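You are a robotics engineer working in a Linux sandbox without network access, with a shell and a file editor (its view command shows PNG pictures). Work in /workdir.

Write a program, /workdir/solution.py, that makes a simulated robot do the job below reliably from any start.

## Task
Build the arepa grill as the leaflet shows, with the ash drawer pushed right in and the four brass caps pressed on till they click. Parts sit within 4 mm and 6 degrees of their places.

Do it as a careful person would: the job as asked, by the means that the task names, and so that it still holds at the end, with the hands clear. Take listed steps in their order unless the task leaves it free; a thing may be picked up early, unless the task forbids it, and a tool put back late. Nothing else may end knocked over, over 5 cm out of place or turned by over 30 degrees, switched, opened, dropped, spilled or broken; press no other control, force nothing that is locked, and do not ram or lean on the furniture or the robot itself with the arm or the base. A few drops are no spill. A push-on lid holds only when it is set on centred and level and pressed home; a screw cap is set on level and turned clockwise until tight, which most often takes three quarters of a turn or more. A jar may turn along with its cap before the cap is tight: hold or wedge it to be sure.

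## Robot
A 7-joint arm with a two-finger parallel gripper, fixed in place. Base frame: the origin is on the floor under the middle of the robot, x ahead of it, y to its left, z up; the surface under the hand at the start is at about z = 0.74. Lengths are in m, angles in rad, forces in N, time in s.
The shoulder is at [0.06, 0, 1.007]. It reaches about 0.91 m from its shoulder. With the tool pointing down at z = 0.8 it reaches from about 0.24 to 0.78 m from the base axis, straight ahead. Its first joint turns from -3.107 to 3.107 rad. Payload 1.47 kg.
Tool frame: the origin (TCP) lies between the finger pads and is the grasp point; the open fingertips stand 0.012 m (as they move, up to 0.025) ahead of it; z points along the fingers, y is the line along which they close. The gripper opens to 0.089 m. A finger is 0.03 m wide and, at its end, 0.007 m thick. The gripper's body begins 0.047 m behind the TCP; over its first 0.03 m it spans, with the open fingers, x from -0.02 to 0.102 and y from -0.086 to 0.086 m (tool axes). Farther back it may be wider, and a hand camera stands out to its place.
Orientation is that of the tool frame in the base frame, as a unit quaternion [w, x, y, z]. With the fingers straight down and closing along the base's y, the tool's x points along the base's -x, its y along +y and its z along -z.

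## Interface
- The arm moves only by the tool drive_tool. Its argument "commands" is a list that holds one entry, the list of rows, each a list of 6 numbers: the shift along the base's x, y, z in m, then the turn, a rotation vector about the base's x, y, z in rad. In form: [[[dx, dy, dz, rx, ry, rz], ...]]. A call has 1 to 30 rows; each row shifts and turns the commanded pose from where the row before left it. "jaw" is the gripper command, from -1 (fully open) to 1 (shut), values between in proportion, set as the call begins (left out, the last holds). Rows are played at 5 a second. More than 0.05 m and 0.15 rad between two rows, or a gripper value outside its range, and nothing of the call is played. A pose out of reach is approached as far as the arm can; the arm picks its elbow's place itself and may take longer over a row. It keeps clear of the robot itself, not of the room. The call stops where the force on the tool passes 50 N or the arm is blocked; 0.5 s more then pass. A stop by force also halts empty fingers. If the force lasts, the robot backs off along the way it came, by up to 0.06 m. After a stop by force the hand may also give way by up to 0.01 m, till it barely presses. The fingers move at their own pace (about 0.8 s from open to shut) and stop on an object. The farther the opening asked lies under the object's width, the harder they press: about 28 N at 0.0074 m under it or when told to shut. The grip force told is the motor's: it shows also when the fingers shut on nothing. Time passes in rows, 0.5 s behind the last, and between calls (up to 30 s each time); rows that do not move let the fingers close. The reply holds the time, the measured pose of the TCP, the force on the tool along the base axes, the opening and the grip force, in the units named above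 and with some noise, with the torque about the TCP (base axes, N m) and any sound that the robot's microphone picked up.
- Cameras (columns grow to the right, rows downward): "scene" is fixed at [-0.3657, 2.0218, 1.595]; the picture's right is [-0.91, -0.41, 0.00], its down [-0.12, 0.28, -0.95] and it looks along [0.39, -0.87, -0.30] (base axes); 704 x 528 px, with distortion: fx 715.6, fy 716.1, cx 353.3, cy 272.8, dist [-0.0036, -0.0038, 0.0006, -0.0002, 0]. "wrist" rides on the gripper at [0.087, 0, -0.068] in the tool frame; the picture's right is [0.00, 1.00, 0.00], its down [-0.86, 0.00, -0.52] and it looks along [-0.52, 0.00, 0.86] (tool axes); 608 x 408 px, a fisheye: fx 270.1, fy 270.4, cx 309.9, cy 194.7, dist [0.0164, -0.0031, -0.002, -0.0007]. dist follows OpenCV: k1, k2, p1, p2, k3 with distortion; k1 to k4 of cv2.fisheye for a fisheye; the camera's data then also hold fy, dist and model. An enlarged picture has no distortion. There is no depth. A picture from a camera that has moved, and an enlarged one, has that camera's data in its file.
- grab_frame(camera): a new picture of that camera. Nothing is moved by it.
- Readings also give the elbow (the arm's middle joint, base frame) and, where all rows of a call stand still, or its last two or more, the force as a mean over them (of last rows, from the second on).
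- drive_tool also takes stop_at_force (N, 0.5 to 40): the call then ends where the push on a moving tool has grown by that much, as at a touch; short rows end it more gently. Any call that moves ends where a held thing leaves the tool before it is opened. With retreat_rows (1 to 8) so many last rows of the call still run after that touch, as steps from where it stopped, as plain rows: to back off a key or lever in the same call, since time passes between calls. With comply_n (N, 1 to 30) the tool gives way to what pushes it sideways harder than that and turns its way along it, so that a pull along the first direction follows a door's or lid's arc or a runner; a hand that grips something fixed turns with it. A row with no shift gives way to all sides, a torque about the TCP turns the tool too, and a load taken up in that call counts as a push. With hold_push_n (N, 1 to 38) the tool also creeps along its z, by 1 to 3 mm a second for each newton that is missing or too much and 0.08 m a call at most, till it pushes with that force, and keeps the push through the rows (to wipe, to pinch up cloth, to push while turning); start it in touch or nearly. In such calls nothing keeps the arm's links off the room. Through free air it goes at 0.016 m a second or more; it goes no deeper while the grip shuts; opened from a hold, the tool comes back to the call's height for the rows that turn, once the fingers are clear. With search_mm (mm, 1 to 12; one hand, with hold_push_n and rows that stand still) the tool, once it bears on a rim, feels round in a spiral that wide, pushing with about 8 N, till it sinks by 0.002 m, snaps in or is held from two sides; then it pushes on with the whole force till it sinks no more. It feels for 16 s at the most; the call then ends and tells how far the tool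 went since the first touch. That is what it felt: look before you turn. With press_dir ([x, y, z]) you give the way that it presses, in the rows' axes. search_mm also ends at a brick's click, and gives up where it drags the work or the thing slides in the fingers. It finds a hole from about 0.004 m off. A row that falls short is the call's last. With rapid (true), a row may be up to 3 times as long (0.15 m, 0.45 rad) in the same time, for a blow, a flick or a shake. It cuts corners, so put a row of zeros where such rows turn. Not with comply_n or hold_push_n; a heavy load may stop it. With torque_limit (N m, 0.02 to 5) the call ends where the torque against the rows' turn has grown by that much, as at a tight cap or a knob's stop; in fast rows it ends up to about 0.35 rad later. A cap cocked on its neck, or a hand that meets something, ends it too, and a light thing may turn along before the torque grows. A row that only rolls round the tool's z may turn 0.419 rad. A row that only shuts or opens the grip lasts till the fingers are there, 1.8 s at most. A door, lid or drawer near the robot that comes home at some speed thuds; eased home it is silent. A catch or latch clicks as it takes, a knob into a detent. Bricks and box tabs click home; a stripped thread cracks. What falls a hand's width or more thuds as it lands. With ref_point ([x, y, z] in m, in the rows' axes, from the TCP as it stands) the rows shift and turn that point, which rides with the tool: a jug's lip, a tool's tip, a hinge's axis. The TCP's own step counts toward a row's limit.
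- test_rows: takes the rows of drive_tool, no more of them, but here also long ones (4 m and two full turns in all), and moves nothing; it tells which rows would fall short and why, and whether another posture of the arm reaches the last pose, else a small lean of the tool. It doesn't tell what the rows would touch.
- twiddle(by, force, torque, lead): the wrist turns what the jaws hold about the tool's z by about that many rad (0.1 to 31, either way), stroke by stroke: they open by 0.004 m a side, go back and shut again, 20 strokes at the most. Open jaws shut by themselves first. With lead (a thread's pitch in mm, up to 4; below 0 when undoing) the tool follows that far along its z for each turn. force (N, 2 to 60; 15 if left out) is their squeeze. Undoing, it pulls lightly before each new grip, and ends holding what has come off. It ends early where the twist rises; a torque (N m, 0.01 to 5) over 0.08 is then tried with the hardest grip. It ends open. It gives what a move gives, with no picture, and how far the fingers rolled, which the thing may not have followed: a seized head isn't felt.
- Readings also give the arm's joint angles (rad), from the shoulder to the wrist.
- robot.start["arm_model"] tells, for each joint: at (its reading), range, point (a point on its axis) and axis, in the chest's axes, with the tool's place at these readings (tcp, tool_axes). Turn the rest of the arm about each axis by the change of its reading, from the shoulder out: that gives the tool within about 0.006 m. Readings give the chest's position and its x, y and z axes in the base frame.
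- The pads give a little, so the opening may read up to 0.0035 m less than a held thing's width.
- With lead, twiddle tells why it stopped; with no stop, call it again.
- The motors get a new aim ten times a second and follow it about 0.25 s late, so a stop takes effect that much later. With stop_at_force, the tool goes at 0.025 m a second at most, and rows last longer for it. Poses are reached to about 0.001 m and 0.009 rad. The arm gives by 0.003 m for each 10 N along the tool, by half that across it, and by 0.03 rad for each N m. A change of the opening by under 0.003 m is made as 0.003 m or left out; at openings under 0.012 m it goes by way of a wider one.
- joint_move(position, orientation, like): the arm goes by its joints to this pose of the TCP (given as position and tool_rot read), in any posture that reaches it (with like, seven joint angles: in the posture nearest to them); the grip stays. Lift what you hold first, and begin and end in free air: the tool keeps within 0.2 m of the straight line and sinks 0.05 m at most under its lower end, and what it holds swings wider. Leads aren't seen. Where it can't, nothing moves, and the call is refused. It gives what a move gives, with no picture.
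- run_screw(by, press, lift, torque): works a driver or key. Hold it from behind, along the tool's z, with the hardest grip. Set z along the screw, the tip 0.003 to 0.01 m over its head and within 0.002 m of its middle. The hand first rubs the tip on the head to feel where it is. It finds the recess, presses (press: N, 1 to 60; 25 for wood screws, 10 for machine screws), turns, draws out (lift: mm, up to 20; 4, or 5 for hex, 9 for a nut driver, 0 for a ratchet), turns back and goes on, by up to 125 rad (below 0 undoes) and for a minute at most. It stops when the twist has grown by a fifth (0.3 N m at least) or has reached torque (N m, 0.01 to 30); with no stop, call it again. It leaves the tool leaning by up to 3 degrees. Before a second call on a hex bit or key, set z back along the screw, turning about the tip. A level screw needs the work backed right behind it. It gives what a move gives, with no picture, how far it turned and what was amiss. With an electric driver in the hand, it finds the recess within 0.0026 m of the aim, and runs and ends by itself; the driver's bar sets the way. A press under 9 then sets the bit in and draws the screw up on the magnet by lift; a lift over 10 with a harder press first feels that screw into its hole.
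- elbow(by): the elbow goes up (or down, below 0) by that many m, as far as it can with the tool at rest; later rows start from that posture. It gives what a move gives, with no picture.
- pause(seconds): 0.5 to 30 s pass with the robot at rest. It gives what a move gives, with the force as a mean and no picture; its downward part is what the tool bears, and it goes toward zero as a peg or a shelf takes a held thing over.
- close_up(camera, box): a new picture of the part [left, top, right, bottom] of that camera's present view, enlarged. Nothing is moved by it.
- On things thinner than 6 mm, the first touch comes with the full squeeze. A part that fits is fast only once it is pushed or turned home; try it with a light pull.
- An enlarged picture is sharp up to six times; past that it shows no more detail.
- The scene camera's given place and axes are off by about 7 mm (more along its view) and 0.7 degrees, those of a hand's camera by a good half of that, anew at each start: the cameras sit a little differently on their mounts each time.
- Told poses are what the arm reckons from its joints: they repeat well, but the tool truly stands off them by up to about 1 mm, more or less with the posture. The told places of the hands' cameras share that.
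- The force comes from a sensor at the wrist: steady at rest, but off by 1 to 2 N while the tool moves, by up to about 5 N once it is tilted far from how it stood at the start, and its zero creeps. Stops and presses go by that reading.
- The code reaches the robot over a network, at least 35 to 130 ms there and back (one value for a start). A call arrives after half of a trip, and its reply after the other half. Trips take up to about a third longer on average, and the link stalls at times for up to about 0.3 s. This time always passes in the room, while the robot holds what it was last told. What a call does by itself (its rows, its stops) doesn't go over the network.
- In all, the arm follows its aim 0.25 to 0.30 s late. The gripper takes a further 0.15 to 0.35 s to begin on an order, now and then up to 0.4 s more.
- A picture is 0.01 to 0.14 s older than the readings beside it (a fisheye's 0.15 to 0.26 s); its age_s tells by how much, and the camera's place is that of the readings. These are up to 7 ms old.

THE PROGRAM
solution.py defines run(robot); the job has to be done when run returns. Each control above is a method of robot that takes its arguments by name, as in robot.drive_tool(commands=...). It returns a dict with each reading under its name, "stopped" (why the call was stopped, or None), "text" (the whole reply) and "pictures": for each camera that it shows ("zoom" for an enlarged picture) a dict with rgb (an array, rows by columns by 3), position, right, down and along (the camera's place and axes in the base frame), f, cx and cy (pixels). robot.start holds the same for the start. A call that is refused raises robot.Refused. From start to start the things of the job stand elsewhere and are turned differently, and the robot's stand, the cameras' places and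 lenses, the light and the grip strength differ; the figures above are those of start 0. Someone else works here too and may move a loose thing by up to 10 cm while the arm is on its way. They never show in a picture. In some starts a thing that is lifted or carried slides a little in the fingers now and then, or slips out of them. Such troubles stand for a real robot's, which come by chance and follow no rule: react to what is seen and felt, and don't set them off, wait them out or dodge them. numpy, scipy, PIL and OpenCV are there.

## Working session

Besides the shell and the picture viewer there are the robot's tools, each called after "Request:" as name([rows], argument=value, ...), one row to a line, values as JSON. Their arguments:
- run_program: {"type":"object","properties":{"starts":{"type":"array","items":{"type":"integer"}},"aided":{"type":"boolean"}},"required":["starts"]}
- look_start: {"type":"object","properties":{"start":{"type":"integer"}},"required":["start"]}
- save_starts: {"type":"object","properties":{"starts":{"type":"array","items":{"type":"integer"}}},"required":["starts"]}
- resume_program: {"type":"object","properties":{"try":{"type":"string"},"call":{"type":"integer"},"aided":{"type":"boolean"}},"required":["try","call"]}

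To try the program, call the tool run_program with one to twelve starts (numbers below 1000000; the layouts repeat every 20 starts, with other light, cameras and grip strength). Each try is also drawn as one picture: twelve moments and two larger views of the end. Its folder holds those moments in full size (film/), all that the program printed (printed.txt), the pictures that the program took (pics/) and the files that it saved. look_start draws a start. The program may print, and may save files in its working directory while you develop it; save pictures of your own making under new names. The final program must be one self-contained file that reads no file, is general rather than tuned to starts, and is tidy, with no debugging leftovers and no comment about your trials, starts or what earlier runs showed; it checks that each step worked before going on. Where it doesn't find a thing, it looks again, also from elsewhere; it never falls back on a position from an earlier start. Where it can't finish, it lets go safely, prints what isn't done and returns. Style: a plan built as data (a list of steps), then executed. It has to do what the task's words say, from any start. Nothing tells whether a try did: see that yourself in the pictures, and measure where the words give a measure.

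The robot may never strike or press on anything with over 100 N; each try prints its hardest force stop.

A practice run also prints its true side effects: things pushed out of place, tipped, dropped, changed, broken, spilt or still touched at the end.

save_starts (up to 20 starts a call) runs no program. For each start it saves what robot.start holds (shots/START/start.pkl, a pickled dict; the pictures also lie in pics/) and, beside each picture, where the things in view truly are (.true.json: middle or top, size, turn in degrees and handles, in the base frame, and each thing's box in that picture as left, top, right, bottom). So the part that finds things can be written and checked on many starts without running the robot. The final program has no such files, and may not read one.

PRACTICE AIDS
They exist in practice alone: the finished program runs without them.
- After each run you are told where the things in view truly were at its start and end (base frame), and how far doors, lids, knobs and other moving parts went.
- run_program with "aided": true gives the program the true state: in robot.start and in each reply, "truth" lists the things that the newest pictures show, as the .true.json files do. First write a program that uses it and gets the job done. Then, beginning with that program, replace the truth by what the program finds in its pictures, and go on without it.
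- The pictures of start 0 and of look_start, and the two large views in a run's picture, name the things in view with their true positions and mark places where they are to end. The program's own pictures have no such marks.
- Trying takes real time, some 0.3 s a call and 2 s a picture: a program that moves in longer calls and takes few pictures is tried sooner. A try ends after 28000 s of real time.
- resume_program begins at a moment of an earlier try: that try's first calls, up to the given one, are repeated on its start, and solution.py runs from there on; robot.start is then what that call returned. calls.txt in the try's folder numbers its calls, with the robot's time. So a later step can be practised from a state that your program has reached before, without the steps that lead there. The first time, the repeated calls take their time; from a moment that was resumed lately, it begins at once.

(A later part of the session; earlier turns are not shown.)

Request:
run_program(starts=[2,4,8,13], aided=true)

```text
start 2: the program ran to its end; ended at 553 s after 289 calls; force stops 0; side effects: none; picture: runs/012_start2/film.png
truly, at the start (base frame, m): grill base middle [0.606, -0.088, 0.757], turned 91.0 degrees; grooved corner post middle [0.385, 0.29, 0.813], turned -90.0 degrees; grooved corner post middle [0.385, 0.236, 0.813], turned -90.0 degrees; grooved corner post middle [0.385, 0.182, 0.813], turned -90.0 degrees; grooved corner post middle [0.385, 0.128, 0.813], turned -90.0 degrees; notched side panel middle [0.639, 0.215, 0.797], turned -90.0 degrees; ledged end panel middle [0.534, 0.215, 0.797], turned -90.0 degrees; notched side panel middle [0.589, 0.215, 0.797], turned -90.0 degrees; ledged end panel middle [0.481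, 0.215, 0.797], turned -90.0 degrees; ash drawer middle [0.67, -0.539, 0.749], turned -152.0 degrees; charcoal grate middle [0.584, -0.309, 0.762], turned 1.0 degrees; grill bar middle [0.349, -0.468, 0.765], turned 0.0 degrees; grill bar middle [0.377, -0.468, 0.765], turned 0.0 degrees; grill bar middle [0.403, -0.468, 0.765], turned 0.0 degrees; grill bar middle [0.431, -0.468, 0.765], turned 0.0 degrees; grill bar middle [0.459, -0.468, 0.765], turned 0.0 degrees
truly, at the end (base frame, m): grill base middle [0.575, -0.073, 0.757], turned -73.0 degrees; grooved corner post middle [0.385, 0.29, 0.813], turned -90.0 degrees; grooved corner post middle [0.385, 0.236, 0.813], turned -90.0 degrees; grooved corner post middle [0.417, 0.153, 0.772], turned -86.0 degrees; grooved corner post middle [0.612, 0.048, 0.815], turned -74.0 degrees; notched side panel middle [0.639, 0.215, 0.797], turned -90.0 degrees; ledged end panel middle [0.534, 0.215, 0.797], turned -90.0 degrees; notched side panel middle [0.589, 0.215, 0.797], turned -90.0 degrees; ledged end panel middle [0.482, 0.215, 0.797], turned -90.0 degrees; ash drawer middle [0.67, -0.539, 0.749], turned -152.0 degrees; charcoal grate middle [0.584, -0.309, 0.762], turned 1.0 degrees; grill bar middle [0.349, -0.468, 0.765], turned 0.0 degrees; grill bar middle [0.377, -0.468, 0.765], turned 0.0 degrees; grill bar middle [0.403, -0.468, 0.765], turned 0.0 degrees; grill bar middle [0.431, -0.468, 0.765], turned 0.0 degrees; grill bar middle [0.459, -0.468, 0.765], turned 0.0 degrees
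 -73.5] -74
  s72 c238 base sup 0.86/642 d[0.9 0.2 0.0][0.0 0.0 0.0] vs truth [1.0 -0.3 4.0] yaw 0.2 tilt 0
  s73 c250 base sup 0.74/747 d[-0.9 0.0 0.0][0.0 0.0 -0.0] vs truth [0.5 0.9 4.0] yaw -0.5 tilt 0
  s74 c251 grate sup 0.73/1055 d[-0.3 -0.4 0.0][0.0 0.0 -0.0] vs truth [-0.1 -0.9 -0.5] yaw -0.1 tilt 0
  s75 c252 cap sup 0.95/48 d[0.0 -0.3 0.0][0.0 0.0 0.4]
  s76 c253 cap sup 0.00>0.00/0 UNSEEN d[0.0 0.0 0.0][0.0 0.0 -0.0]
  s77 c254 cap sup 0.00>0.00/0 UNSEEN d[-0.0 0.0 0.0][0.0 0.0 0.0]
  s78 c256 cap sup 0.91/45 d[-0.2 0.1 0.0][0.0 0.0 -0.1]
  s79 c258 cap sup 1.00/45 d[-0.0 -0.0 0.0][0.0 0.0 -0.0]
== post 1 of 4 c258 t496 cpu73
  take post [384.9 128.6 752.0] cost 0.0 lean 0 strain 0 stretch 0.289 roll 22
  s80 c261 post sup 0.86/509 d[0.9 -0.4 0.2][0.0 0.1 0.1] vs truth [0.9 0.1 0.7] yaw -0.0 tilt 0
  s81 c269 post (held) sup 0.84/203 d[0.8 -0.1 -0.1][-0.2 -0.4 -0.3] vs truth [0.5 0.4 0.5] yaw 0.3 tilt 0
  s82 c269 base sup 0.82/309 d[0.0 -0.0 0.0][0.0 0.0 0.1] vs truth [0.6 0.8 4.0] yaw -0.5 tilt 0
    c273 t525 at [612.3 47.8 857.7] F[2.4 0.5 0.5] w21.9 touch  
  let go at [-104.7 70.6 14.8] F[2.4 0.5 0.5] w21.9
  s83 c276 post sup 0.90/510 d[-0.0 -0.2 0.4][-0.0 0.1 -0.5] vs truth [1.0 0.2 0.9] yaw 0.1 tilt 0
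== post 2 of 4 c276 t528 cpu75
  take post [384.9 182.6 752.0] cost 0.0 lean 0 strain 0 stretch 0.312 roll 29
  s84 c278 post sup 0.91/511 d[0.6 -0.1 0.1][0.0 0.1 0.1] vs truth [0.6 0.4 0.6] yaw -0.0 tilt 0
    c285 SOUND ['heard: thud']
    c285 t545 at [473.9 79.0 1008.3] F[0.3 0.2 1.3] w0.0 stopped in row 11: the held thing left the tool; the commanded pose is now the measured one {'heard': 'thud'} 
    new keys {'heard': 'thud'}
post 2 of 4: the arm was stopped on its way
== post 2 of 4 c285 t545 cpu75
  s85 c287 post (held) sup 0.21>0.21/226 UNSEEN d[10.5 0.6 -12.6][0.4 -5.9 0.1] vs truth [54.5 -202.7 53.8] yaw 0.5 tilt 0
post 2 of 4: the post is not seen in the fingers
== post 2 of 4 c287 t550 cpu76
  s86 c289 post (held) sup 0.25>0.24/152 UNSEEN d[2.5 -0.6 -4.2][0.0 -1.4 0.0] vs truth [58.8 -201.9 44.3] yaw 0.5 tilt 0
post 2 of 4: the post is not seen in the fingers
Not done: post 2 of 4, post 3 of 4, post 4 of 4, side panel 1 of 2, side panel 2 of 2, end panel 1 of 2, end panel 2 of 2, clearing the drawer's lane, drawer 1 of 1, grate 1 of 1, bar 1 of 6, bar 2 of 6, bar 3 of 6, bar 4 of 6, bar 5 of 6, bar 6 of 6, cap 1 of 4, cap 2 of 4, cap 3 of 4, cap 4 of 4, withdrawing








































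END c289 t553 cpu76

start 4: the program crashed; ended at 248 s after 125 calls; force stops 0; side effects: none; picture: runs/012_start4/film.png
truly, at the start (base frame, m): grill base middle [0.575, -0.02, 0.757], turned -86.0 degrees; grooved corner post middle [0.385, 0.34, 0.813], turned -90.0 degrees; grooved corner post middle [0.385, 0.286, 0.813], turned -90.0 degrees; grooved corner post middle [0.385, 0.232, 0.813], turned -90.0 degrees; grooved corner post middle [0.385, 0.178, 0.813], turned -90.0 degrees; notched side panel middle [0.639, 0.265, 0.797], turned -90.0 degrees; ledged end panel middle [0.534, 0.265, 0.797], turned -90.0 degrees; notched side panel middle [0.589, 0.265, 0.797], turned -90.0 degrees; ledged end panel middle [0.481, 0.265, 0.797], turned -90.0 degrees; ash drawer middle [0.679, -0.445, 0.749], turned -123.0 degrees; charcoal grate middle [0.58, -0.254, 0.762], turned 4.0 degrees; grill bar middle [0.349, -0.418, 0.765], turned 0.0 degrees; grill bar middle [0.377, -0.418, 0.765], turned 0.0 degrees; grill bar middle [0.403, -0.418, 0.765], turned 0.0 degrees; grill bar middle [0.431, -0.418, 0.765], turned 0.0 degrees; grill bar middle [0.459, -0.418, 0.765], turned 0.0 degrees
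truly, at the end (base frame, m): grill base middle [0.529, -0.031, 0.757], turned -64.0 degrees; grooved corner post middle [0.385, 0.34, 0.813], turned -90.0 degrees; grooved corner post middle [0.385, 0.286, 0.813], turned -90.0 degrees; grooved corner post middle [0.385, 0.232, 0.813], turned -90.0 degrees; grooved corner post middle [0.385, 0.178, 0.813], turned -90.0 degrees; notched side panel middle [0.639, 0.265, 0.797], turned -90.0 degrees; ledged end panel middle [0.534, 0.265, 0.797], turned -90.0 degrees; notched side panel middle [0.589, 0.265, 0.797], turned -90.0 degrees; ledged end panel middle [0.481, 0.265, 0.797], turned -90.0 degrees; ash drawer middle [0.679, -0.445, 0.749], turned -123.0 degrees; charcoal grate middle [0.58, -0.254, 0.762], turned 4.0 degrees; grill bar middle [0.349, -0.418, 0.765], turned 0.0 degrees; grill bar middle [0.377, -0.418, 0.765], turned 0.0 degrees; grill bar middle [0.403, -0.418, 0.765], turned 0.0 degrees; grill bar middle [0.431, -0.418, 0.765], turned 0.0 degrees; grill bar middle [0.459, -0.418, 0.765], turned 0.0 degrees
w 0.5 tilt 0
  s18 c88 grate sup 0.69/1044 d[1.8 -0.0 0.0][0.0 0.0 0.1] vs truth [1.5 -2.4 -1.9] yaw 0.2 tilt 0
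  s19 c89 cap sup 0.93/30 d[-1.5 -0.5 0.0][0.0 0.0 0.2]
  drag 0 11 from [574.8 -20.4] -85 to [545.0 -20.4] -85
  s20 c92 base sup 0.55>0.55/589 d[0.4 -0.4 0.0][0.0 0.0 0.0] vs truth [-0.5 -0.9 2.6] yaw 0.5 tilt 0
  s21 c104 base sup 0.72/845 d[-0.8 -0.3 0.0][0.0 0.0 0.3] vs truth [-0.3 -0.3 2.6] yaw -0.1 tilt 0
  s22 c105 grate sup 0.67/1012 d[-0.3 0.2 0.0][0.0 0.0 -0.0] vs truth [1.2 -2.3 -1.9] yaw 0.2 tilt 0
  s23 c106 cap sup 0.86/26 d[1.3 0.1 0.0][0.0 0.0 -0.8]
  s24 c107 cap sup 0.96/48 d[-0.2 0.3 0.0][0.0 0.0 -0.3]
  drag 1 9 from [548.6 -19.3] -85 to [528.8 -34.2] -65
  s25 c110 base sup 0.66>0.66/700 d[1.0 -0.3 0.0][0.0 0.0 0.1] vs truth [-0.5 -1.3 2.6] yaw -0.1 tilt 0
  s26 c122 base sup 0.69/713 d[1.7 -0.2 0.0][0.0 0.0 3.6] vs truth [0.4 -1.2 2.6] yaw 0.2 tilt 0
  s27 c123 grate sup 0.67/1019 d[0.2 0.2 0.0][0.0 0.0 0.0] vs truth [1.4 -2.1 -1.9] yaw 0.2 tilt 0
  s28 c124 cap sup 0.95/23 d[0.5 0.3 0.0][0.0 0.0 -0.0]
  s29 c125 cap sup 0.98/42 d[0.2 -0.1 0.0][0.0 0.0 -0.1]
== post 1 of 4 c125 t247 cpu36
Traceback (most recent call last):
  File "solution.py", line 1595, in run
    _run0(_Robot(robot)); print("\n"*40+f"END c{_S['calls']} t{_S['clock']:.0f} cpu{_time.process_time():.0f}")
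    ~~~~~^^^^^^^^^^^^^^^
  File "solution.py", line 1514, in run
    step.action(builder, *step.arguments)
    ~~~~~~~~~~~^^^^^^^^^^^^^^^^^^^^^^^^^^
  File "solution.py", line 1590, in g
    return getattr(b,step.action.__name__)(*a)
           ~~~~~~~~~~~~~~~~~~~~~~~~~~~~~~~^^^^
  File "solution.py", line 1468, in mount
    way(self, self.seat)
    ~~~^^^^^^^^^^^^^^^^^
  File "solution.py", line 1409, in lower_in
    self.line_up(seat, 0, entry + 20 * MM)
    ~~~~~~~~~~~~^^^^^^^^^^^^^^^^^^^^^^^^^^
  File "solution.py", line 1399, in line_up
    self.travel(self.at(seat, out, height))
                ~~~~~~~^^^^^^^^^^^^^^^^^^^
  File "solution.py", line 1390, in at
    return self.holding(self.base.pose @ shift(y=-out, z=height) @ seat)
                        ~~~~~~~~~~~~~~~~~~~~~~~~~~~~~~~~~~~~~~~~~^~~~~~
ValueError: matmul: Input operand 1 does not have enough dimensions (has 0, gufunc core with signature (n?,k),(k,m?)->(n?,m?) requires 1)

start 8: the program ran to its end; ended at 513 s after 250 calls; force stops 0; side effects: none; picture: runs/012_start8/film.png
truly, at the start (base frame, m): grill base middle [0.49, -0.055, 0.757], turned -175.0 degrees; grooved corner post middle [0.385, 0.24, 0.813], turned -90.0 degrees; grooved corner post middle [0.385, 0.186, 0.813], turned -90.0 degrees; grooved corner post middle [0.385, 0.132, 0.813], turned -90.0 degrees; grooved corner post middle [0.385, 0.078, 0.813], turned -90.0 degrees; notched side panel middle [0.639, 0.165, 0.797], turned -90.0 degrees; ledged end panel middle [0.534, 0.165, 0.797], turned -90.0 degrees; notched side panel middle [0.589, 0.165, 0.797], turned -90.0 degrees; ledged end panel middle [0.481, 0.165, 0.797], turned -90.0 degrees; ash drawer middle [0.693, -0.515, 0.749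], turned -57.0 degrees; charcoal grate middle [0.575, -0.264, 0.762], turned 18.0 degrees; grill bar middle [0.349, -0.518, 0.765], turned 0.0 degrees; grill bar middle [0.377, -0.518, 0.765], turned 0.0 degrees; grill bar middle [0.403, -0.518, 0.765], turned 0.0 degrees; grill bar middle [0.431, -0.518, 0.765], turned 0.0 degrees; grill bar middle [0.459, -0.518, 0.765], turned 0.0 degrees
truly, at the end (base frame, m): grill base middle [0.538, -0.135, 0.757], turned -83.0 degrees; grooved corner post middle [0.482, -0.248, 0.815], turned -81.0 degrees; grooved corner post middle [0.455, -0.04, 0.815], turned -83.0 degrees; grooved corner post middle [0.622, -0.23, 0.815], turned -173.0 degrees; grooved corner post middle [0.594, -0.022, 0.815], turned -83.0 degrees; notched side panel middle [0.469, -0.144, 0.821], turned 97.0 degrees; ledged end panel middle [0.552, -0.239, 0.821], turned -173.0 degrees; notched side panel middle [0.608, -0.126, 0.821], turned 97.0 degrees; ledged end panel middle [0.526, -0.031, 0.821], turned -173.0 degrees; ash drawer middle [0.693, -0.515, 0.749], turned -57.0 degrees; charcoal grate middle [0.469, 0.41, 0.762], turned 18.0 degrees; grill bar middle [0.349, -0.518, 0.765], turned 0.0 degrees; grill bar middle [0.377, -0.518, 0.765], turned 0.0 degrees; grill bar middle [0.403, -0.518, 0.765], turned 0.0 degrees; grill bar middle [0.431, -0.518, 0.765], turned 0.0 degrees; grill bar middle [0.459, -0.518, 0.765], turned 0.0 degrees
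t 0
  s45 c203 base sup 0.74/587 d[-0.4 0.1 0.0][0.0 0.0 0.0] vs truth [1.0 -0.8 4.3] yaw 0.5 tilt 0
    c207 t434 at [469.5 -145.1 861.2] F[0.4 -3.0 -2.9] w2.7 touch  
  let go at [3.1 -70.4 35.3] F[0.4 -3.0 -2.9] w2.7
  s46 c210 side panel sup 0.83/140 d[0.4 -0.2 0.7][0.0 -0.4 -0.3] vs truth [0.4 -2.0 1.0] yaw 0.2 tilt 0
== end panel 1 of 2 c210 t438 cpu41
  take end panel [483.2 164.5 750.3] cost 0.0 lean 0 strain 0 stretch 0.386 roll -69
  s47 c212 end panel sup 0.92/188 d[-2.0 2.4 1.4][1.3 -0.2 -0.1] vs truth [0.8 -2.6 1.7] yaw 0.0 tilt 1
  s48 c218 end panel (held) sup 0.88/91 d[3.0 0.1 -1.4][-0.0 -1.6 0.0] vs truth [-1.0 -0.8 3.2] yaw 0.4 tilt 0
  s49 c218 base sup 0.75/561 d[-0.1 0.1 0.0][0.0 0.0 -0.1] vs truth [0.9 -0.7 4.3] yaw 0.4 tilt 0
    c222 t467 at [522.7 -32.1 862.2] F[0.3 -0.1 -2.7] w2.7 touch  
  let go at [-105.0 -0.3 36.7] F[0.3 -0.1 -2.7] w2.7
  s50 c225 end panel sup 0.93/186 d[-0.2 -0.2 1.9][-0.1 0.2 -0.1] vs truth [-0.6 -0.7 2.2] yaw 0.3 tilt 0
== end panel 2 of 2 c225 t470 cpu42
  take end panel [533.2 164.6 750.3] cost 0.0 lean 0 strain 0 stretch 0.432 roll -71
  s51 c227 end panel sup 0.91/191 d[-0.8 -2.3 1.3][-1.2 -0.3 -0.1] vs truth [0.6 -1.4 1.6] yaw 0.0 tilt 1
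  s52 c235 end panel (held) sup 0.88/106 d[1.7 0.4 -2.0][-0.4 -1.3 -0.1] vs truth [-0.1 -1.1 3.1] yaw -0.3 tilt 0
  s53 c235 base sup 0.70/512 d[0.5 -0.3 0.0][0.0 0.0 -0.0] vs truth [0.6 -1.2 4.3] yaw 0.4 tilt 0
    c239 t500 at [551.0 -239.9 861.2] F[0.1 0.2 -2.3] w2.7 touch  
  let go at [105.2 0.2 36.2] F[0.1 0.2 -2.3] w2.7
  s54 c242 end panel sup 0.93/186 d[-0.8 0.3 1.4][-0.1 -0.4 -0.2] vs truth [-1.1 -1.1 1.7] yaw 0.2 tilt 0
== clearing the drawer's lane c242 t504 cpu43
  s55 c245 base sup 0.70/1052 d[-0.3 0.6 0.0][0.0 0.0 0.1] vs truth [1.2 -0.9 4.3] yaw 0.5 tilt 0
  s56 c246 cap sup 0.95/42 d[0.3 -0.1 0.0][0.0 0.0 -0.1]
  s57 c247 cap sup 1.00/48 d[0.1 -0.1 0.0][0.0 0.0 0.0]
  s58 c248 cap sup 0.00>0.00/0 UNSEEN d[0.0 0.0 0.0][0.0 0.0 0.0]
  s59 c250 cap sup 0.81/48 d[0.4 0.6 0.0][0.0 0.0 -0.9]
== drawer 1 of 1 c250 t513 cpu44
drawer 1 of 1: there is no place for the drawer
== drawer 1 of 1 c250 t513 cpu44
drawer 1 of 1: there is no place for the drawer
== drawer 1 of 1 c250 t513 cpu44
drawer 1 of 1: there is no place for the drawer
Not done: drawer 1 of 1, grate 1 of 1, bar 1 of 6, bar 2 of 6, bar 3 of 6, bar 4 of 6, bar 5 of 6, bar 6 of 6, cap 1 of 4, cap 2 of 4, cap 3 of 4, cap 4 of 4, withdrawing








































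END c250 t513 cpu44

start 13: the program ran to its end; ended at 303 s after 161 calls; force stops 0; side effects: none; picture: runs/012_start13/film.png
truly, at the start (base frame, m): grill base middle [0.66, -0.035, 0.757], turned 167.0 degrees; grooved corner post middle [0.535, 0.34, 0.813], turned -90.0 degrees; grooved corner post middle [0.535, 0.286, 0.813], turned -90.0 degrees; grooved corner post middle [0.535, 0.232, 0.813], turned -90.0 degrees; grooved corner post middle [0.535, 0.178, 0.813], turned -90.0 degrees; notched side panel middle [0.789, 0.265, 0.797], turned -90.0 degrees; ledged end panel middle [0.684, 0.265, 0.797], turned -90.0 degrees; notched side panel middle [0.739, 0.265, 0.797], turned -90.0 degrees; ledged end panel middle [0.631, 0.265, 0.797], turned -90.0 degrees; ash drawer middle [0.777, -0.49, 0.749], turned 123.0 degrees; charcoal grate middle [0.727, -0.242, 0.762], turned -1.0 degrees; grill bar middle [0.499, -0.418, 0.765], turned 0.0 degrees; grill bar middle [0.527, -0.418, 0.765], turned 0.0 degrees; grill bar middle [0.553, -0.418, 0.765], turned 0.0 degrees; grill bar middle [0.581, -0.418, 0.765], turned 0.0 degrees; grill bar middle [0.609, -0.418, 0.765], turned 0.0 degrees
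truly, at the end (base frame, m): grill base middle [0.606, -0.031, 0.757], turned -109.0 degrees; grooved corner post middle [0.506, -0.107, 0.815], turned -109.0 degrees; grooved corner post middle [0.575, 0.091, 0.815], turned -109.0 degrees; grooved corner post middle [0.638, -0.154, 0.815], turned -109.0 degrees; grooved corner post middle [0.707, 0.045, 0.815], turned -110.0 degrees; notched side panel middle [0.789, 0.265, 0.797], turned -90.0 degrees; ledged end panel middle [0.684, 0.265, 0.797], turned -90.0 degrees; notched side panel middle [0.672, -0.055, 0.821], turned -109.0 degrees; ledged end panel middle [0.631, 0.265, 0.797], turned -90.0 degrees; ash drawer middle [0.777, -0.49, 0.749], turned 123.0 degrees; charcoal grate middle [0.732, -0.245, 0.762], turned -2.0 degrees; grill bar middle [0.499, -0.418, 0.765], turned 0.0 degrees; grill bar middle [0.527, -0.418, 0.765], turned 0.0 degrees; grill bar middle [0.553, -0.418, 0.765], turned 0.0 degrees; grill bar middle [0.581, -0.418, 0.765], turned 0.0 degrees; grill bar middle [0.609, -0.418, 0.765], turned 0.0 degrees
c113 t217 cpu30
  take post [534.0 285.6 752.0] cost 0.0 lean 0 strain 0 stretch 0.487 roll 31
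  s28 c115 post sup 0.92/514 d[0.3 0.2 -0.2][0.0 0.0 0.0] vs truth [-0.6 -0.2 0.3] yaw 0.3 tilt 0
  s29 c123 post (held) sup 0.94/214 d[-0.7 0.3 0.5][0.6 -0.4 -0.1] vs truth [-1.1 0.8 -0.1] yaw 0.1 tilt 1
  s30 c123 base sup 0.76/205 d[-0.4 1.2 0.0][0.0 0.0 0.1] vs truth [0.5 0.5 4.0] yaw 0.2 tilt 0
    c125 t240 at [575.4 91.8 857.2] F[-0.2 0.8 0.5] w22.0 touch  
  let go at [-105.4 -69.7 13.7] F[-0.2 0.8 0.5] w22.0
  s31 c128 post sup 0.93/491 d[-0.1 -0.2 0.2][-0.0 0.1 0.0] vs truth [-0.8 0.3 0.7] yaw 0.2 tilt 0
== post 4 of 4 c128 t243 cpu31
  take post [533.7 339.6 752.0] cost 0.0 lean 0 strain 0 stretch 0.516 roll 35
  s32 c130 post sup 0.92/514 d[0.7 0.6 0.3][0.0 0.0 -0.0] vs truth [-0.6 0.2 0.8] yaw 0.3 tilt 0
  s33 c136 post (held) sup 0.90/215 d[-1.0 0.4 0.7][0.4 -0.2 -0.1] vs truth [-0.4 -0.1 0.4] yaw 0.2 tilt 0
  s34 c136 base sup 0.78/210 d[0.3 -1.2 0.0][0.0 0.0 -0.0] vs truth [-0.6 0.5 4.0] yaw 0.1 tilt 0
    c140 t266 at [506.8 -107.1 858.0] F[-0.4 0.1 0.2] w22.0 touch  
  let go at [104.7 -69.0 14.3] F[-0.4 0.1 0.2] w22.0
  s35 c143 post sup 0.94/508 d[0.5 0.0 -0.0][0.0 0.1 0.1] vs truth [-0.3 -0.3 0.5] yaw 0.2 tilt 0
== side panel 1 of 2 c143 t269 cpu32
  take side panel [738.1 265.6 750.0] cost 0.8 lean 25 strain 0 stretch 0.624 roll -75
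  s36 c146 side panel sup 0.83/149 d[-1.2 -1.1 0.4][-0.8 0.1 -0.1] vs truth [-0.5 -0.5 0.4] yaw 0.2 tilt 1
  s37 c154 side panel (held) sup 0.62>0.60/88 d[2.1 0.1 -1.1][-0.2 1.0 -0.2] vs truth [1.3 1.9 3.1] yaw 0.1 tilt 0
  s38 c154 base sup 0.87/465 d[0.5 1.3 0.0][0.0 0.0 0.0] vs truth [0.4 -0.4 4.0] yaw 0.2 tilt 0
    c158 t300 at [672.9 -54.8 867.5] F[-1.8 1.1 -3.6] w2.7 touch  
  let go at [-1.9 70.4 37.1] F[-1.8 1.1 -3.6] w2.7
  s39 c161 side panel sup 0.82/152 d[-0.7 0.9 0.1][0.1 -0.1 0.1] vs truth [-0.4 0.6 0.1] yaw 0.2 tilt 0
== side panel 2 of 2 c161 t303 cpu33
side panel 2 of 2: there is no grip for the side panel
== side panel 2 of 2 c161 t303 cpu33
side panel 2 of 2: there is no grip for the side panel
== side panel 2 of 2 c161 t303 cpu33
side panel 2 of 2: there is no grip for the side panel
Not done: side panel 2 of 2, end panel 1 of 2, end panel 2 of 2, clearing the drawer's lane, drawer 1 of 1, grate 1 of 1, bar 1 of 6, bar 2 of 6, bar 3 of 6, bar 4 of 6, bar 5 of 6, bar 6 of 6, cap 1 of 4, cap 2 of 4, cap 3 of 4, cap 4 of 4, withdrawing








































END c161 t303 cpu33
```

```bash
cd /workdir
grep -v '^$' runs/012_start2/printed.txt | cut -c1-170 | head -120
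```

```text
== unfolding the arm c0 t0 cpu1
== finding the parts c2 t5 cpu1
    c23 t50 at [606.4 -87.7 776.5] F[0.2 -0.1 0.9] w0.0 touch  
  s1 c27 rack sup 0.72/987 d[-1.6 -1.8 0.0][0.0 0.0 -0.2]
  s2 c29 grate sup 0.77/1322 d[-7.2 -1.5 0.0][0.0 0.0 0.1] vs truth [0.7 0.1 -0.5] yaw -0.1 tilt 0
  s3 c31 drawer sup 0.93/491 d[0.3 0.2 0.0][0.0 0.0 -0.3] vs truth [0.7 0.0 0.5] yaw -0.5 tilt 0
  s4 c33 holder sup 0.57>0.57/873 d[-0.8 -1.0 0.0][0.0 0.0 0.6]
== base c33 t78 cpu16
  height 0.7400 mount [2.3 -2.5 -10.4]
  s5 c35 base sup 0.80/851 d[0.1 0.3 0.0][0.0 0.0 -0.0] vs truth [-0.2 1.2 4.0] yaw 0.0 tilt 0
  s6 c36 grate sup 0.81/1030 d[-0.5 -0.7 0.0][0.0 0.0 -0.0] vs truth [0.2 -0.6 -0.5] yaw -0.1 tilt 0
  s7 c37 cap sup 0.93/43 d[-3.0 0.5 0.0][0.0 0.0 1.7]
  take cap [384.5 -139.5 740.0] cost 0.0 lean 0 strain 0 stretch 0.277 roll 5
  s8 c40 cap sup 0.89/128 d[1.1 -0.8 0.6][0.0 0.0 -0.0]
    c48 t107 at [409.6 -269.7 768.6] F[0.1 0.5 1.2] w27.6 touch  
  let go at [-179.3 199.6 0.6] F[0.1 0.5 1.2] w27.6
  s9 c53 cap sup 0.92/48 d[-0.9 0.7 0.0][0.0 0.0 -0.3]
  drag -1 39 from [605.7 -86.8] 91 to [575.7 -76.9] -79
  s10 c57 base sup 0.91/491 d[-0.4 -0.3 0.0][0.0 0.0 -0.0] vs truth [0.1 0.8 4.0] yaw 0.0 tilt 0
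  s11 c71 base sup 0.74/758 d[-1.7 -17.1 0.0][0.0 0.0 -5.2] vs truth [0.5 0.3 4.0] yaw -0.1 tilt 0
  s12 c72 grate sup 0.72/1068 d[-0.3 -0.1 0.0][0.0 0.0 -0.1] vs truth [-0.1 -0.7 -0.5] yaw -0.2 tilt 0
  s13 c73 cap sup 0.95/48 d[0.0 0.5 0.0][0.0 0.0 0.2]
  s14 c74 cap sup 0.00>0.00/0 UNSEEN d[0.0 0.0 0.0][0.0 0.0 0.0]
  s15 c75 cap sup 0.00>0.00/0 UNSEEN d[0.0 0.0 0.0][0.0 0.0 0.0]
  s16 c77 cap sup 0.93/42 d[-1.7 -1.4 0.0][0.0 0.0 2.6]
  s17 c79 cap sup 1.00/45 d[-4.3 -0.6 0.0][0.0 0.0 -0.9]
  drag 0 6 from [560.6 -79.7] -82 to [565.4 -79.7] -82
  s18 c82 base sup 0.82/647 d[0.2 0.2 0.0][0.0 0.0 0.0] vs truth [0.7 0.2 4.0] yaw -0.1 tilt 0
  s19 c94 base sup 0.77/767 d[0.5 -0.2 0.0][0.0 0.0 0.1] vs truth [0.2 0.3 4.0] yaw -0.1 tilt 0
  s20 c95 grate sup 0.75/1022 d[-0.1 -0.0 0.0][0.0 0.0 0.0] vs truth [-0.2 -0.8 -0.5] yaw -0.1 tilt 0
  s21 c96 cap sup 0.98/42 d[-0.2 -0.1 0.0][0.0 0.0 0.1]
  s22 c97 cap sup 0.00>0.00/0 UNSEEN d[-0.0 0.0 0.0][0.0 0.0 0.0]
  s23 c98 cap sup 0.00>0.00/0 UNSEEN d[-0.0 0.0 0.0][0.0 0.0 -0.0]
  s24 c100 cap sup 0.91/45 d[-0.2 -0.0 0.0][0.0 0.0 0.2]
  s25 c102 cap sup 1.00/45 d[0.2 0.2 0.0][0.0 0.0 0.5]
  drag 0 6 from [560.3 -79.7] -82 to [565.1 -79.7] -82
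  s26 c105 base sup 0.83/649 d[0.3 0.5 0.0][0.0 0.0 0.0] vs truth [0.7 0.0 4.0] yaw -0.1 tilt 0
  s27 c117 base sup 0.77/767 d[0.2 0.3 0.0][0.0 0.0 -0.1] vs truth [0.6 0.1 4.0] yaw -0.1 tilt 0
  s28 c118 grate sup 0.75/1023 d[0.4 -0.2 0.0][0.0 0.0 -0.0] vs truth [0.2 -1.0 -0.5] yaw -0.2 tilt 0
  s29 c119 cap sup 0.92/48 d[0.4 -0.2 0.0][0.0 0.0 0.3]
  s30 c120 cap sup 0.00>0.00/0 UNSEEN d[0.0 0.0 0.0][0.0 0.0 0.0]
  s31 c121 cap sup 0.00>0.00/0 UNSEEN d[0.0 0.0 0.0][0.0 0.0 0.0]
  s32 c123 cap sup 0.87/45 d[0.4 -0.0 0.0][0.0 0.0 -0.5]
  s33 c125 cap sup 1.00/45 d[0.1 -0.2 0.0][0.0 0.0 -0.0]
  drag 0 6 from [560.7 -79.9] -82 to [565.5 -79.9] -82
  s34 c128 base sup 0.83/647 d[0.2 -0.1 0.0][0.0 0.0 0.0] vs truth [0.6 -0.0 4.0] yaw -0.1 tilt 0
  s35 c140 base sup 0.76/767 d[0.3 0.3 0.0][0.0 0.0 -0.0] vs truth [-0.2 0.3 4.0] yaw -0.2 tilt 0
  s36 c141 grate sup 0.75/1027 d[-0.2 0.2 0.0][0.0 0.0 0.0] vs truth [-0.0 -0.8 -0.5] yaw -0.1 tilt 0
  s37 c142 cap sup 0.94/48 d[-0.2 0.3 0.0][0.0 0.0 0.0]
  s38 c143 cap sup 1.00/8 d[-0.6 0.2 0.0][0.0 0.0 0.1]
  s39 c144 cap sup 0.00>0.00/0 UNSEEN d[0.0 0.0 0.0][0.0 0.0 0.0]
  s40 c146 cap sup 1.00/45 d[-0.2 0.2 0.0][0.0 0.0 -0.0]
  drag 0 6 from [560.9 -79.7] -82 to [565.7 -79.7] -82
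  s41 c149 base sup 0.84/651 d[0.1 -0.1 0.0][0.0 0.0 0.0] vs truth [-0.3 0.2 4.0] yaw -0.1 tilt 0
  s42 c161 base sup 0.76/767 d[-0.0 0.3 0.0][0.0 0.0 -0.0] vs truth [-0.2 0.3 4.0] yaw -0.2 tilt 0
  s43 c162 grate sup 0.75/1028 d[0.0 -0.1 0.0][0.0 0.0 0.0] vs truth [0.0 -0.9 -0.5] yaw -0.1 tilt 0
  s44 c163 cap sup 0.98/42 d[0.1 -0.2 0.0][0.0 0.0 -0.0]
  s45 c164 cap sup 0.00>0.00/0 UNSEEN d[0.0 0.0 0.0][0.0 0.0 0.0]
  s46 c165 cap sup 0.00>0.00/0 UNSEEN d[0.0 0.0 0.0][0.0 0.0 0.0]
  s47 c167 cap sup 0.87/45 d[0.4 -0.2 0.0][0.0 0.0 -0.2]
  s48 c169 cap sup 1.00/45 d[-0.1 -0.1 0.0][0.0 0.0 -0.4]
  drag 0 6 from [560.9 -79.7] -82 to [565.7 -79.7] -82
  s49 c172 base sup 0.25>0.28/671 UNSEEN d[-0.4 9.0 0.0][0.0 0.0 0.7] vs truth [-60.4 -9.1 4.0] yaw -0.5 tilt 0
  s50 c175 base sup 0.25>0.24/768 UNSEEN d[-0.1 -14.2 0.0][0.0 0.0 0.7] vs truth [-83.3 -12.6 4.0] yaw -0.5 tilt 0
  s51 c178 base sup 0.79/826 d[0.4 -0.5 0.0][0.0 0.0 -0.0] vs truth [0.5 0.2 4.0] yaw -0.4 tilt 0
  s52 c179 grate sup 0.72/1061 d[0.6 -0.2 0.0][0.0 0.0 0.1] vs truth [0.6 -1.1 -0.5] yaw -0.1 tilt 0
  s53 c180 cap sup 0.81/16 d[0.0 -0.2 0.0][0.0 0.0 0.5]
  drag -1 11 from [630.4 -68.7] -81 to [600.6 -73.8] -111
  s54 c183 base sup 0.84/492 d[0.1 0.3 0.0][0.0 0.0 -0.0] vs truth [0.8 0.1 4.0] yaw -0.4 tilt 0
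  s55 c192 base sup 0.79/843 d[0.4 6.8 0.0][0.0 0.0 -4.5] vs truth [-0.1 0.6 4.0] yaw 0.1 tilt 0
  s56 c193 grate sup 0.73/1039 d[-0.1 -0.0 0.0][0.0 0.0 0.0] vs truth [0.5 -1.1 -0.5] yaw -0.1 tilt 0
  s57 c194 cap sup 0.91/22 d[-0.2 0.1 0.0][0.0 0.0 -1.0]
  drag 1 12 from [612.8 -73.4] -113 to [578.0 -73.4] -78
  s58 c197 base sup 0.90/499 d[-0.3 0.2 0.0][0.0 0.0 -0.0] vs truth [0.2 0.7 4.0] yaw 0.0 tilt 0
base: the base could not be brought into place
== base c206 t410 cpu59
  height 0.7400 mount [2.3 -2.5 -10.4]
  s59 c209 base sup 0.77/762 d[-1.5 6.3 0.0][0.0 0.0 5.4] vs truth [0.2 1.0 4.0] yaw 0.2 tilt 0
  s60 c210 grate sup 0.77/1066 d[-0.2 0.2 0.0][0.0 0.0 -0.0] vs truth [0.2 -0.9 -0.5] yaw -0.1 tilt 0
  s61 c211 cap sup 0.95/42 d[0.1 0.2 0.0][0.0 0.0 0.5]
  s62 c212 cap sup 0.00>0.00/0 UNSEEN d[0.0 -0.0 0.0][0.0 0.0 0.0]
  s63 c214 cap sup 1.00/45 d[0.1 -0.1 0.0][0.0 0.0 -0.0]
  drag 0 7 from [588.2 -71.1] -75 to [583.3 -80.9] -75
  s64 c217 base sup 0.88/697 d[0.1 -0.1 0.0][0.0 0.0 -0.0] vs truth [0.1 0.8 4.0] yaw 0.1 tilt 0
  s65 c227 base sup 0.73/745 d[-0.7 0.1 0.0][0.0 0.0 -0.0] vs truth [0.5 0.5 4.0] yaw 0.2 tilt 0
  s66 c228 grate sup 0.79/1055 d[-0.0 0.4 0.0][0.0 0.0 0.0] vs truth [0.2 -0.5 -0.5] yaw -0.1 tilt 0
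  s67 c229 cap sup 0.94/42 d[-0.0 0.4 0.0][0.0 0.0 0.2]
  s68 c230 cap sup 0.00>0.00/0 UNSEEN d[0.0 0.0 0.0][0.0 0.0 0.0]
  s69 c231 cap sup 0.00>0.00/0 UNSEEN d[0.0 0.0 0.0][0.0 0.0 -0.0]
  s70 c233 cap sup 0.91/45 d[0.1 -0.1 0.0][0.0 0.0 0.0]
  s71 c235 cap sup 1.00/45 d[0.2 0.0 0.0][0.0 0.0 0.4]
  drag 0 8 from [585.5 -73.5] -74 to [570.6 -73.5] -74
  s72 c238 base sup 0.86/642 d[0.9 0.2 0.0][0.0 0.0 0.0] vs truth [1.0 -0.3 4.0] yaw 0.2 tilt 0
  s73 c250 base sup 0.74/747 d[-0.9 0.0 0.0][0.0 0.0 -0.0] vs truth [0.5 0.9 4.0] yaw -0.5 tilt 0
  s74 c251 grate sup 0.73/1055 d[-0.3 -0.4 0.0][0.0 0.0 -0.0] vs truth [-0.1 -0.9 -0.5] yaw -0.1 tilt 0
  s75 c252 cap sup 0.95/48 d[0.0 -0.3 0.0][0.0 0.0 0.4]
  s76 c253 cap sup 0.00>0.00/0 UNSEEN d[0.0 0.0 0.0][0.0 0.0 -0.0]
  s77 c254 cap sup 0.00>0.00/0 UNSEEN d[-0.0 0.0 0.0][0.0 0.0 0.0]
  s78 c256 cap sup 0.91/45 d[-0.2 0.1 0.0][0.0 0.0 -0.1]
  s79 c258 cap sup 1.00/45 d[-0.0 -0.0 0.0][0.0 0.0 -0.0]
== post 1 of 4 c258 t496 cpu73
  take post [384.9 128.6 752.0] cost 0.0 lean 0 strain 0 stretch 0.289 roll 22
  s80 c261 post sup 0.86/509 d[0.9 -0.4 0.2][0.0 0.1 0.1] vs truth [0.9 0.1 0.7] yaw -0.0 tilt 0
  s81 c269 post (held) sup 0.84/203 d[0.8 -0.1 -0.1][-0.2 -0.4 -0.3] vs truth [0.5 0.4 0.5] yaw 0.3 tilt 0
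  s82 c269 base sup 0.82/309 d[0.0 -0.0 0.0][0.0 0.0 0.1] vs truth [0.6 0.8 4.0] yaw -0.5 tilt 0
    c273 t525 at [612.3 47.8 857.7] F[2.4 0.5 0.5] w21.9 touch  
  let go at [-104.7 70.6 14.8] F[2.4 0.5 0.5] w21.9
  s83 c276 post sup 0.90/510 d[-0.0 -0.2 0.4][-0.0 0.1 -0.5] vs truth [1.0 0.2 0.9] yaw 0.1 tilt 0
== post 2 of 4 c276 t528 cpu75
  take post [384.9 182.6 752.0] cost 0.0 lean 0 strain 0 stretch 0.312 roll 29
  s84 c278 post sup 0.91/511 d[0.6 -0.1 0.1][0.0 0.1 0.1] vs truth [0.6 0.4 0.6] yaw -0.0 tilt 0
    c285 SOUND ['heard: thud']
    c285 t545 at [473.9 79.0 1008.3] F[0.3 0.2 1.3] w0.0 stopped in row 11: the held thing left the tool; the commanded pose is now the measured one {'heard': 'thud'} 
    new keys {'heard': 'thud'}
post 2 of 4: the arm was stopped on its way
== post 2 of 4 c285 t545 cpu75
  s85 c287 post (held) sup 0.21>0.21/226 UNSEEN d[10.5 0.6 -12.6][0.4 -5.9 0.1] vs truth [54.5 -202.7 53.8] yaw 0.5 tilt 0
post 2 of 4: the post is not seen in the fingers
== post 2 of 4 c287 t550 cpu76
  s86 c289 post (held) sup 0.25>0.24/152 UNSEEN d[2.5 -0.6 -4.2][0.0 -1.4 0.0] vs truth [58.8 -201.9 44.3] yaw 0.5 tilt 0
```

View /workdir/runs/012_start2/film.png

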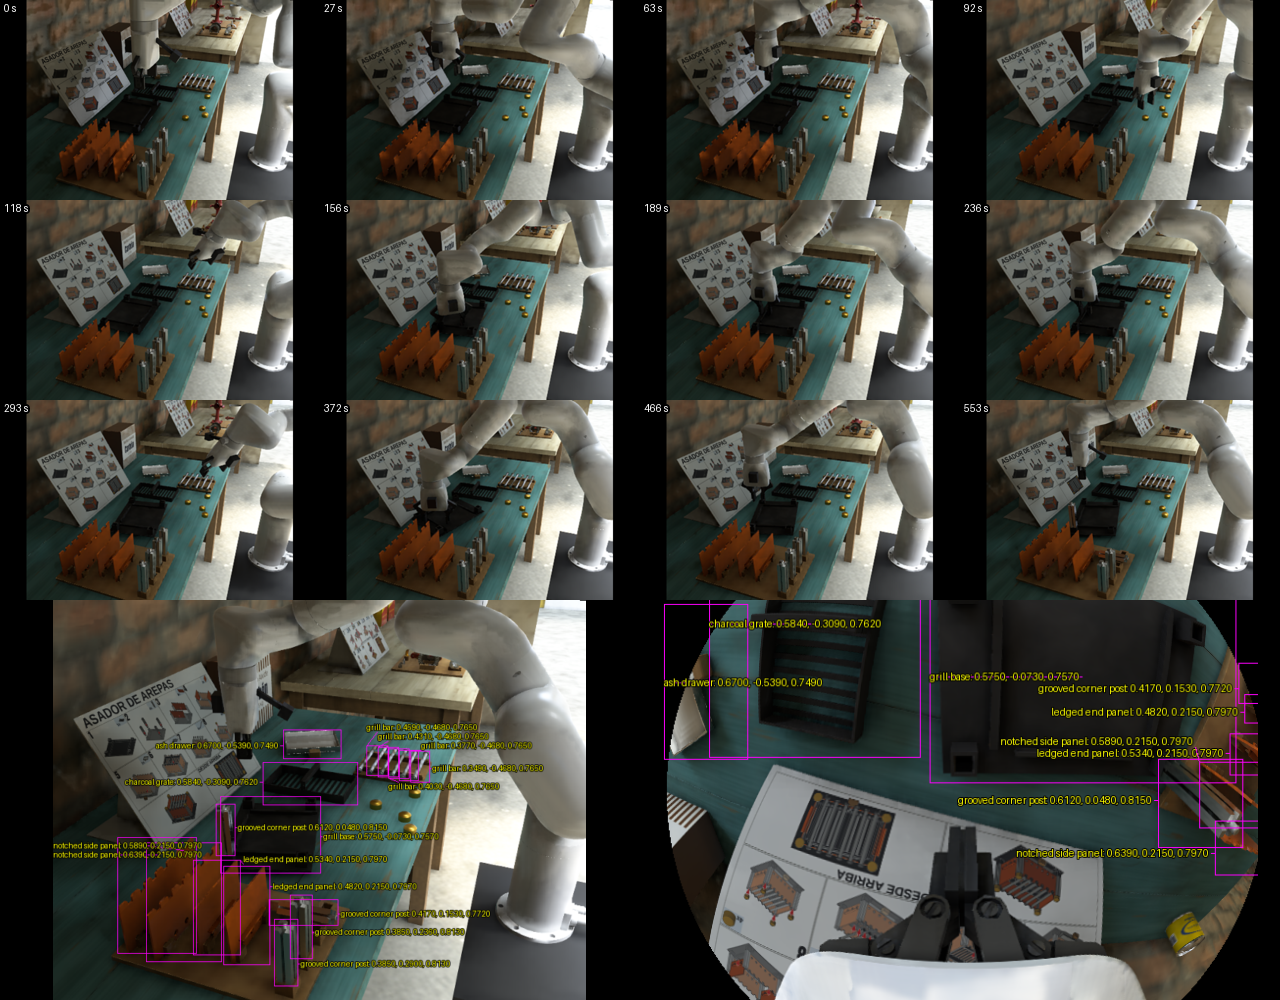

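```bash
cd /workdir && grep -v '^$' runs/012_start4/printed.txt | cut -c1-200 | head -42; echo; grep -v '^$' runs/012_start8/printed.txt | grep -E 'drag|take|: |base sup' | cut -c1-170 | head -24; echo;  grep -v '^$' runs/012_start13/printed.txt | grep -E 'drag|take|: |base sup' | cut -c1-170 | head -8; grep -A22 -E '^--28[45] ' runs/012_start2/texts.txt | cut -c1-200 | head -50
```

```text
== unfolding the arm c0 t0 cpu1
== finding the parts c2 t5 cpu1
    c23 t49 at [573.4 -19.6 775.1] F[0.1 0.0 0.2] w0.0 touch  
  s1 c27 rack sup 0.67/1001 d[-1.0 -1.3 0.0][0.0 0.0 -0.3]
  s2 c29 grate sup 0.74/1323 d[4.7 -0.8 0.0][0.0 0.0 -0.0] vs truth [3.8 1.2 -1.9] yaw 0.2 tilt 0
  s3 c31 drawer sup 0.91/574 d[2.2 -1.9 0.0][0.0 0.0 0.0] vs truth [-2.6 -0.7 -0.9] yaw 0.0 tilt 0
  s4 c33 holder sup 0.68/880 d[2.8 -1.0 0.0][0.0 0.0 0.0]
== base c33 t77 cpu16
  height 0.7386 mount [-1.5 -1.7 -5.7]
  s5 c35 base sup 0.81/860 d[1.3 0.1 0.0][0.0 0.0 -0.2] vs truth [-1.6 -1.2 2.6] yaw 0.4 tilt 0
  s6 c36 grate sup 0.72/1036 d[-4.3 -3.4 0.0][0.0 0.0 -0.1] vs truth [-0.3 -2.5 -1.9] yaw 0.1 tilt 0
  s7 c37 cap sup 0.75/36 d[-2.3 -3.2 0.0][0.0 0.0 -0.2]
  s8 c38 cap sup 0.90/26 d[-3.8 -4.3 0.0][0.0 0.0 0.5]
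  s9 c39 cap sup 0.00>0.00/0 UNSEEN d[0.0 0.0 0.0][0.0 0.0 0.0]
  s10 c40 cap sup 0.85/50 d[-4.4 -3.4 0.0][0.0 0.0 -1.1]
  s11 c42 cap sup 1.00/60 d[-1.7 0.7 0.0][0.0 0.0 -0.1]
  take cap [417.7 -60.7 738.6] cost 0.0 lean 0 strain 0 stretch 0.287 roll 21
  s12 c45 cap sup 0.87/128 d[2.3 0.6 2.3][0.0 0.0 -0.0]
    c53 t110 at [330.7 -269.7 768.4] F[0.0 0.1 -0.1] w28.1 touch  
  let go at [229.3 -260.9 1.8] F[0.0 0.1 -0.1] w28.1
  s13 c58 cap sup 0.96/48 d[0.7 -0.0 0.0][0.0 0.0 -1.0]
  take cap [353.3 -189.3 738.6] cost 0.0 lean 0 strain 0 stretch 0.273 roll -33
  s14 c61 cap sup 0.97/109 d[0.4 -0.5 2.1][0.0 0.0 -0.0]
    c69 t142 at [330.5 89.8 787.4] F[0.1 -0.3 -0.3] w27.6 None  OUT OF REACH
    new keys {'out of reach, approached as far as the arm can': "row 3 (row 3: the arm would meet the robot's body; short by 0.005 m and 0.0 rad)"}
  let go at [-129.3 -233.8 20.8] F[0.1 -0.3 -0.3] w27.6
  s15 c74 cap sup 0.73/57 d[-7.4 -0.8 0.0][0.0 0.0 -0.2]
  take cap [355.6 -95.9 738.6] cost 0.0 lean 0 strain 0 stretch 0.235 roll 13
  s16 c77 cap sup 0.90/128 d[3.2 1.2 2.5][0.0 0.0 0.0]
    c84 t170 at [310.0 149.9 847.1] F[0.1 0.0 -0.3] w27.6 None  OUT OF REACH
base: a pose is out of reach
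== base c84 t170 cpu22
  height 0.7386 mount [-1.5 -1.7 -5.7]
    c86 SOUND ['heard: thud']
    c86 t175 at [503.1 -17.8 957.9] F[-0.0 0.4 -0.0] w88.8 None {'heard': 'thud'} 
    new keys {'heard': 'thud'}
  s17 c87 base sup 0.77/846 d[-0.7 1.5 0.0][0.0 0.0 0.1] vs truth [-0.1 -0.4 2.6] yaw 0.5 tilt 0
  s18 c88 grate sup 0.69/1044 d[1.8 -0.0 0.0][0.0 0.0 0.1] vs truth [1.5 -2.4 -1.9] yaw 0.2 tilt 0
  s19 c89 cap sup 0.93/30 d[-1.5 -0.5 0.0][0.0 0.0 0.2]
  drag 0 11 from [574.8 -20.4] -85 to [545.0 -20.4] -85
  s20 c92 base sup 0.55>0.55/589 d[0.4 -0.4 0.0][0.0 0.0 0.0] vs truth [-0.5 -0.9 2.6] yaw 0.5 tilt 0
  s21 c104 base sup 0.72/845 d[-0.8 -0.3 0.0][0.0 0.0 0.3] vs truth [-0.3 -0.3 2.6] yaw -0.1 tilt 0

  s5 c35 base sup 0.77/840 d[0.1 0.0 0.0][0.0 0.0 -0.0] vs truth [0.8 -1.4 4.3] yaw -0.3 tilt 0
  take grate [576.9 -265.7 740.3] cost 0.0 lean 0 strain 0 stretch 0.506 roll 44
  take cap [420.6 -239.7 740.3] cost 0.0 lean 0 strain 0 stretch 0.357 roll -1
  drag 0 18 from [490.8 -56.5] -175 to [535.8 -91.3] -175
  s13 c73 base sup 0.72/616 d[0.1 0.3 0.0][0.0 0.0 0.0] vs truth [0.8 -1.6 4.3] yaw -0.3 tilt 0
  s14 c86 base sup 0.76/830 d[3.7 0.6 0.0][0.0 0.0 0.1] vs truth [0.7 -1.0 4.3] yaw -0.2 tilt 0
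  drag 1 23 from [526.8 -85.1] -174 to [556.6 -134.9] -84
  s18 c92 base sup 0.70/601 d[-0.2 0.1 0.0][0.0 0.0 -0.0] vs truth [0.9 -1.1 4.3] yaw -0.2 tilt 0
    c100 t230 at [547.5 -56.0 772.6] F[-0.2 0.3 0.7] w69.9 stopped in row 5: the held thing left the tool; the commanded pose is now the measured one  
  s19 c105 base sup 0.76/762 d[1.9 -14.1 0.0][0.0 0.0 4.2] vs truth [1.0 -0.9 4.3] yaw 0.5 tilt 0
  take post [385.4 77.3 752.3] cost 0.0 lean 0 strain 0 stretch 0.275 roll 13
  s25 c119 base sup 0.77/318 d[-0.0 -0.3 0.0][0.0 0.0 0.2] vs truth [1.0 -1.0 4.3] yaw 0.7 tilt 0
  take post [385.3 131.3 752.3] cost 0.0 lean 0 strain 0 stretch 0.291 roll 22
  s29 c136 base sup 0.77/544 d[0.0 -0.6 0.0][0.0 0.0 -0.1] vs truth [0.5 -1.1 4.3] yaw 0.6 tilt 0
  take post [385.2 185.3 752.3] cost 0.0 lean 0 strain 0 stretch 0.313 roll 30
  s33 c153 base sup 0.77/201 d[-0.5 0.8 0.0][0.0 0.0 -0.0] vs truth [1.1 -0.5 4.3] yaw 0.6 tilt 0
  take post [385.1 239.3 752.3] cost 0.0 lean 0 strain 0 stretch 0.341 roll 36
  s37 c170 base sup 0.73/194 d[0.6 -0.6 0.0][0.0 0.0 -0.1] vs truth [0.9 -1.3 4.3] yaw 0.4 tilt 0
  take side panel [589.2 164.7 750.3] cost 0.0 lean 0 strain 0 stretch 0.484 roll -73
  s41 c186 base sup 0.84/484 d[-0.1 0.1 0.0][0.0 0.0 0.1] vs truth [1.0 -1.2 4.3] yaw 0.5 tilt 0
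  take side panel [639.2 164.8 750.3] cost 0.0 lean 0 strain 0 stretch 0.532 roll -74
  s45 c203 base sup 0.74/587 d[-0.4 0.1 0.0][0.0 0.0 0.0] vs truth [1.0 -0.8 4.3] yaw 0.5 tilt 0
  take end panel [483.2 164.5 750.3] cost 0.0 lean 0 strain 0 stretch 0.386 roll -69
  s49 c218 base sup 0.75/561 d[-0.1 0.1 0.0][0.0 0.0 -0.1] vs truth [0.9 -0.7 4.3] yaw 0.4 tilt 0

  s5 c35 base sup 0.80/846 d[0.1 0.1 0.0][0.0 0.0 -0.0] vs truth [-0.8 0.2 4.0] yaw 0.4 tilt 0
  take cap [479.9 -103.0 740.0] cost 0.0 lean 0 strain 0 stretch 0.356 roll 18
  drag 1 21 from [659.2 -34.8] 167 to [594.2 -24.8] -113
  s13 c60 base sup 0.73/560 d[0.1 -0.5 0.0][0.0 0.0 0.0] vs truth [-0.8 0.7 4.0] yaw 0.4 tilt 0
  s14 c73 base sup 0.80/739 d[-0.7 15.4 0.0][0.0 0.0 5.9] vs truth [-0.7 0.4 4.0] yaw 0.2 tilt 0
  take post [534.5 177.6 752.0] cost 0.0 lean 0 strain 0 stretch 0.441 roll 20
  s22 c89 base sup 0.75/234 d[0.6 0.9 0.0][0.0 0.0 -0.1] vs truth [-0.1 -0.3 4.0] yaw 0.2 tilt 0
  take post [534.2 231.6 752.0] cost 0.0 lean 0 strain 0 stretch 0.462 roll 26
--284 drive_tool {'stop_at_force': 30}
clock: 542.3
position: [0.386, 0.1822, 0.8801]
tool_rot: [0.002, 1.0, 0.001, -0.001]
wrist_force: [0.0, -0.1, -0.4]
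wrist_torque: [-0.01, -0.01, 0.01]
grip_width: 0.0219
finger_force: 28.2
joint angles: [0.55, -0.194, -0.038, 2.517, -0.014, 0.822, 0.518]
elbow: [0.0571, -0.0042, 1.3051]
joints allow a turn about the tool's z of: [2.618, -3.665]
chest position: [-0.0, -0.0002, 1.007]
chest axes: [[1.0, 0.0, 0.0], [0.0, 1.0, 0.0], [0.0, 0.0, 1.0]]
--285 drive_tool {}
clock: 545.1
position: [0.4739, 0.079, 1.0083]
tool_rot: [-0.001, 0.906, -0.423, -0.003]
wrist_force: [0.3, 0.2, 1.3]
wrist_torque: [-0.05, 0.04, 0.01]
grip_width: 0.0
finger_force: 21.3
joint angles: [0.349, -0.185, -0.15, 2.115, -0.024, 1.213, 1.084]
elbow: [0.0601, -0.008, 1.305]
joints allow a turn about the tool's z of: [1.92, -4.189]
chest position: [-0.0, -0.0002, 1.007]
chest axes: [[1.0, 0.0, 0.0], [0.0, 1.0, 0.0], [0.0, 0.0, 1.0]]
heard: thud
stopped in row 11: the held thing left the tool; the commanded pose is now the measured one
--286 drive_tool {}
clock: 550.1
position: [0.6725, -0.1533, 0.8975]
tool_rot: [0.001, -0.144, 0.99, 0.0]
wrist_force: [0.3, 0.2, 1.0]
mean force: [0.43, 0.19, 0.7]
wrist_torque: [-0.05, 0.03, 0.01]
grip_width: 0.0
```

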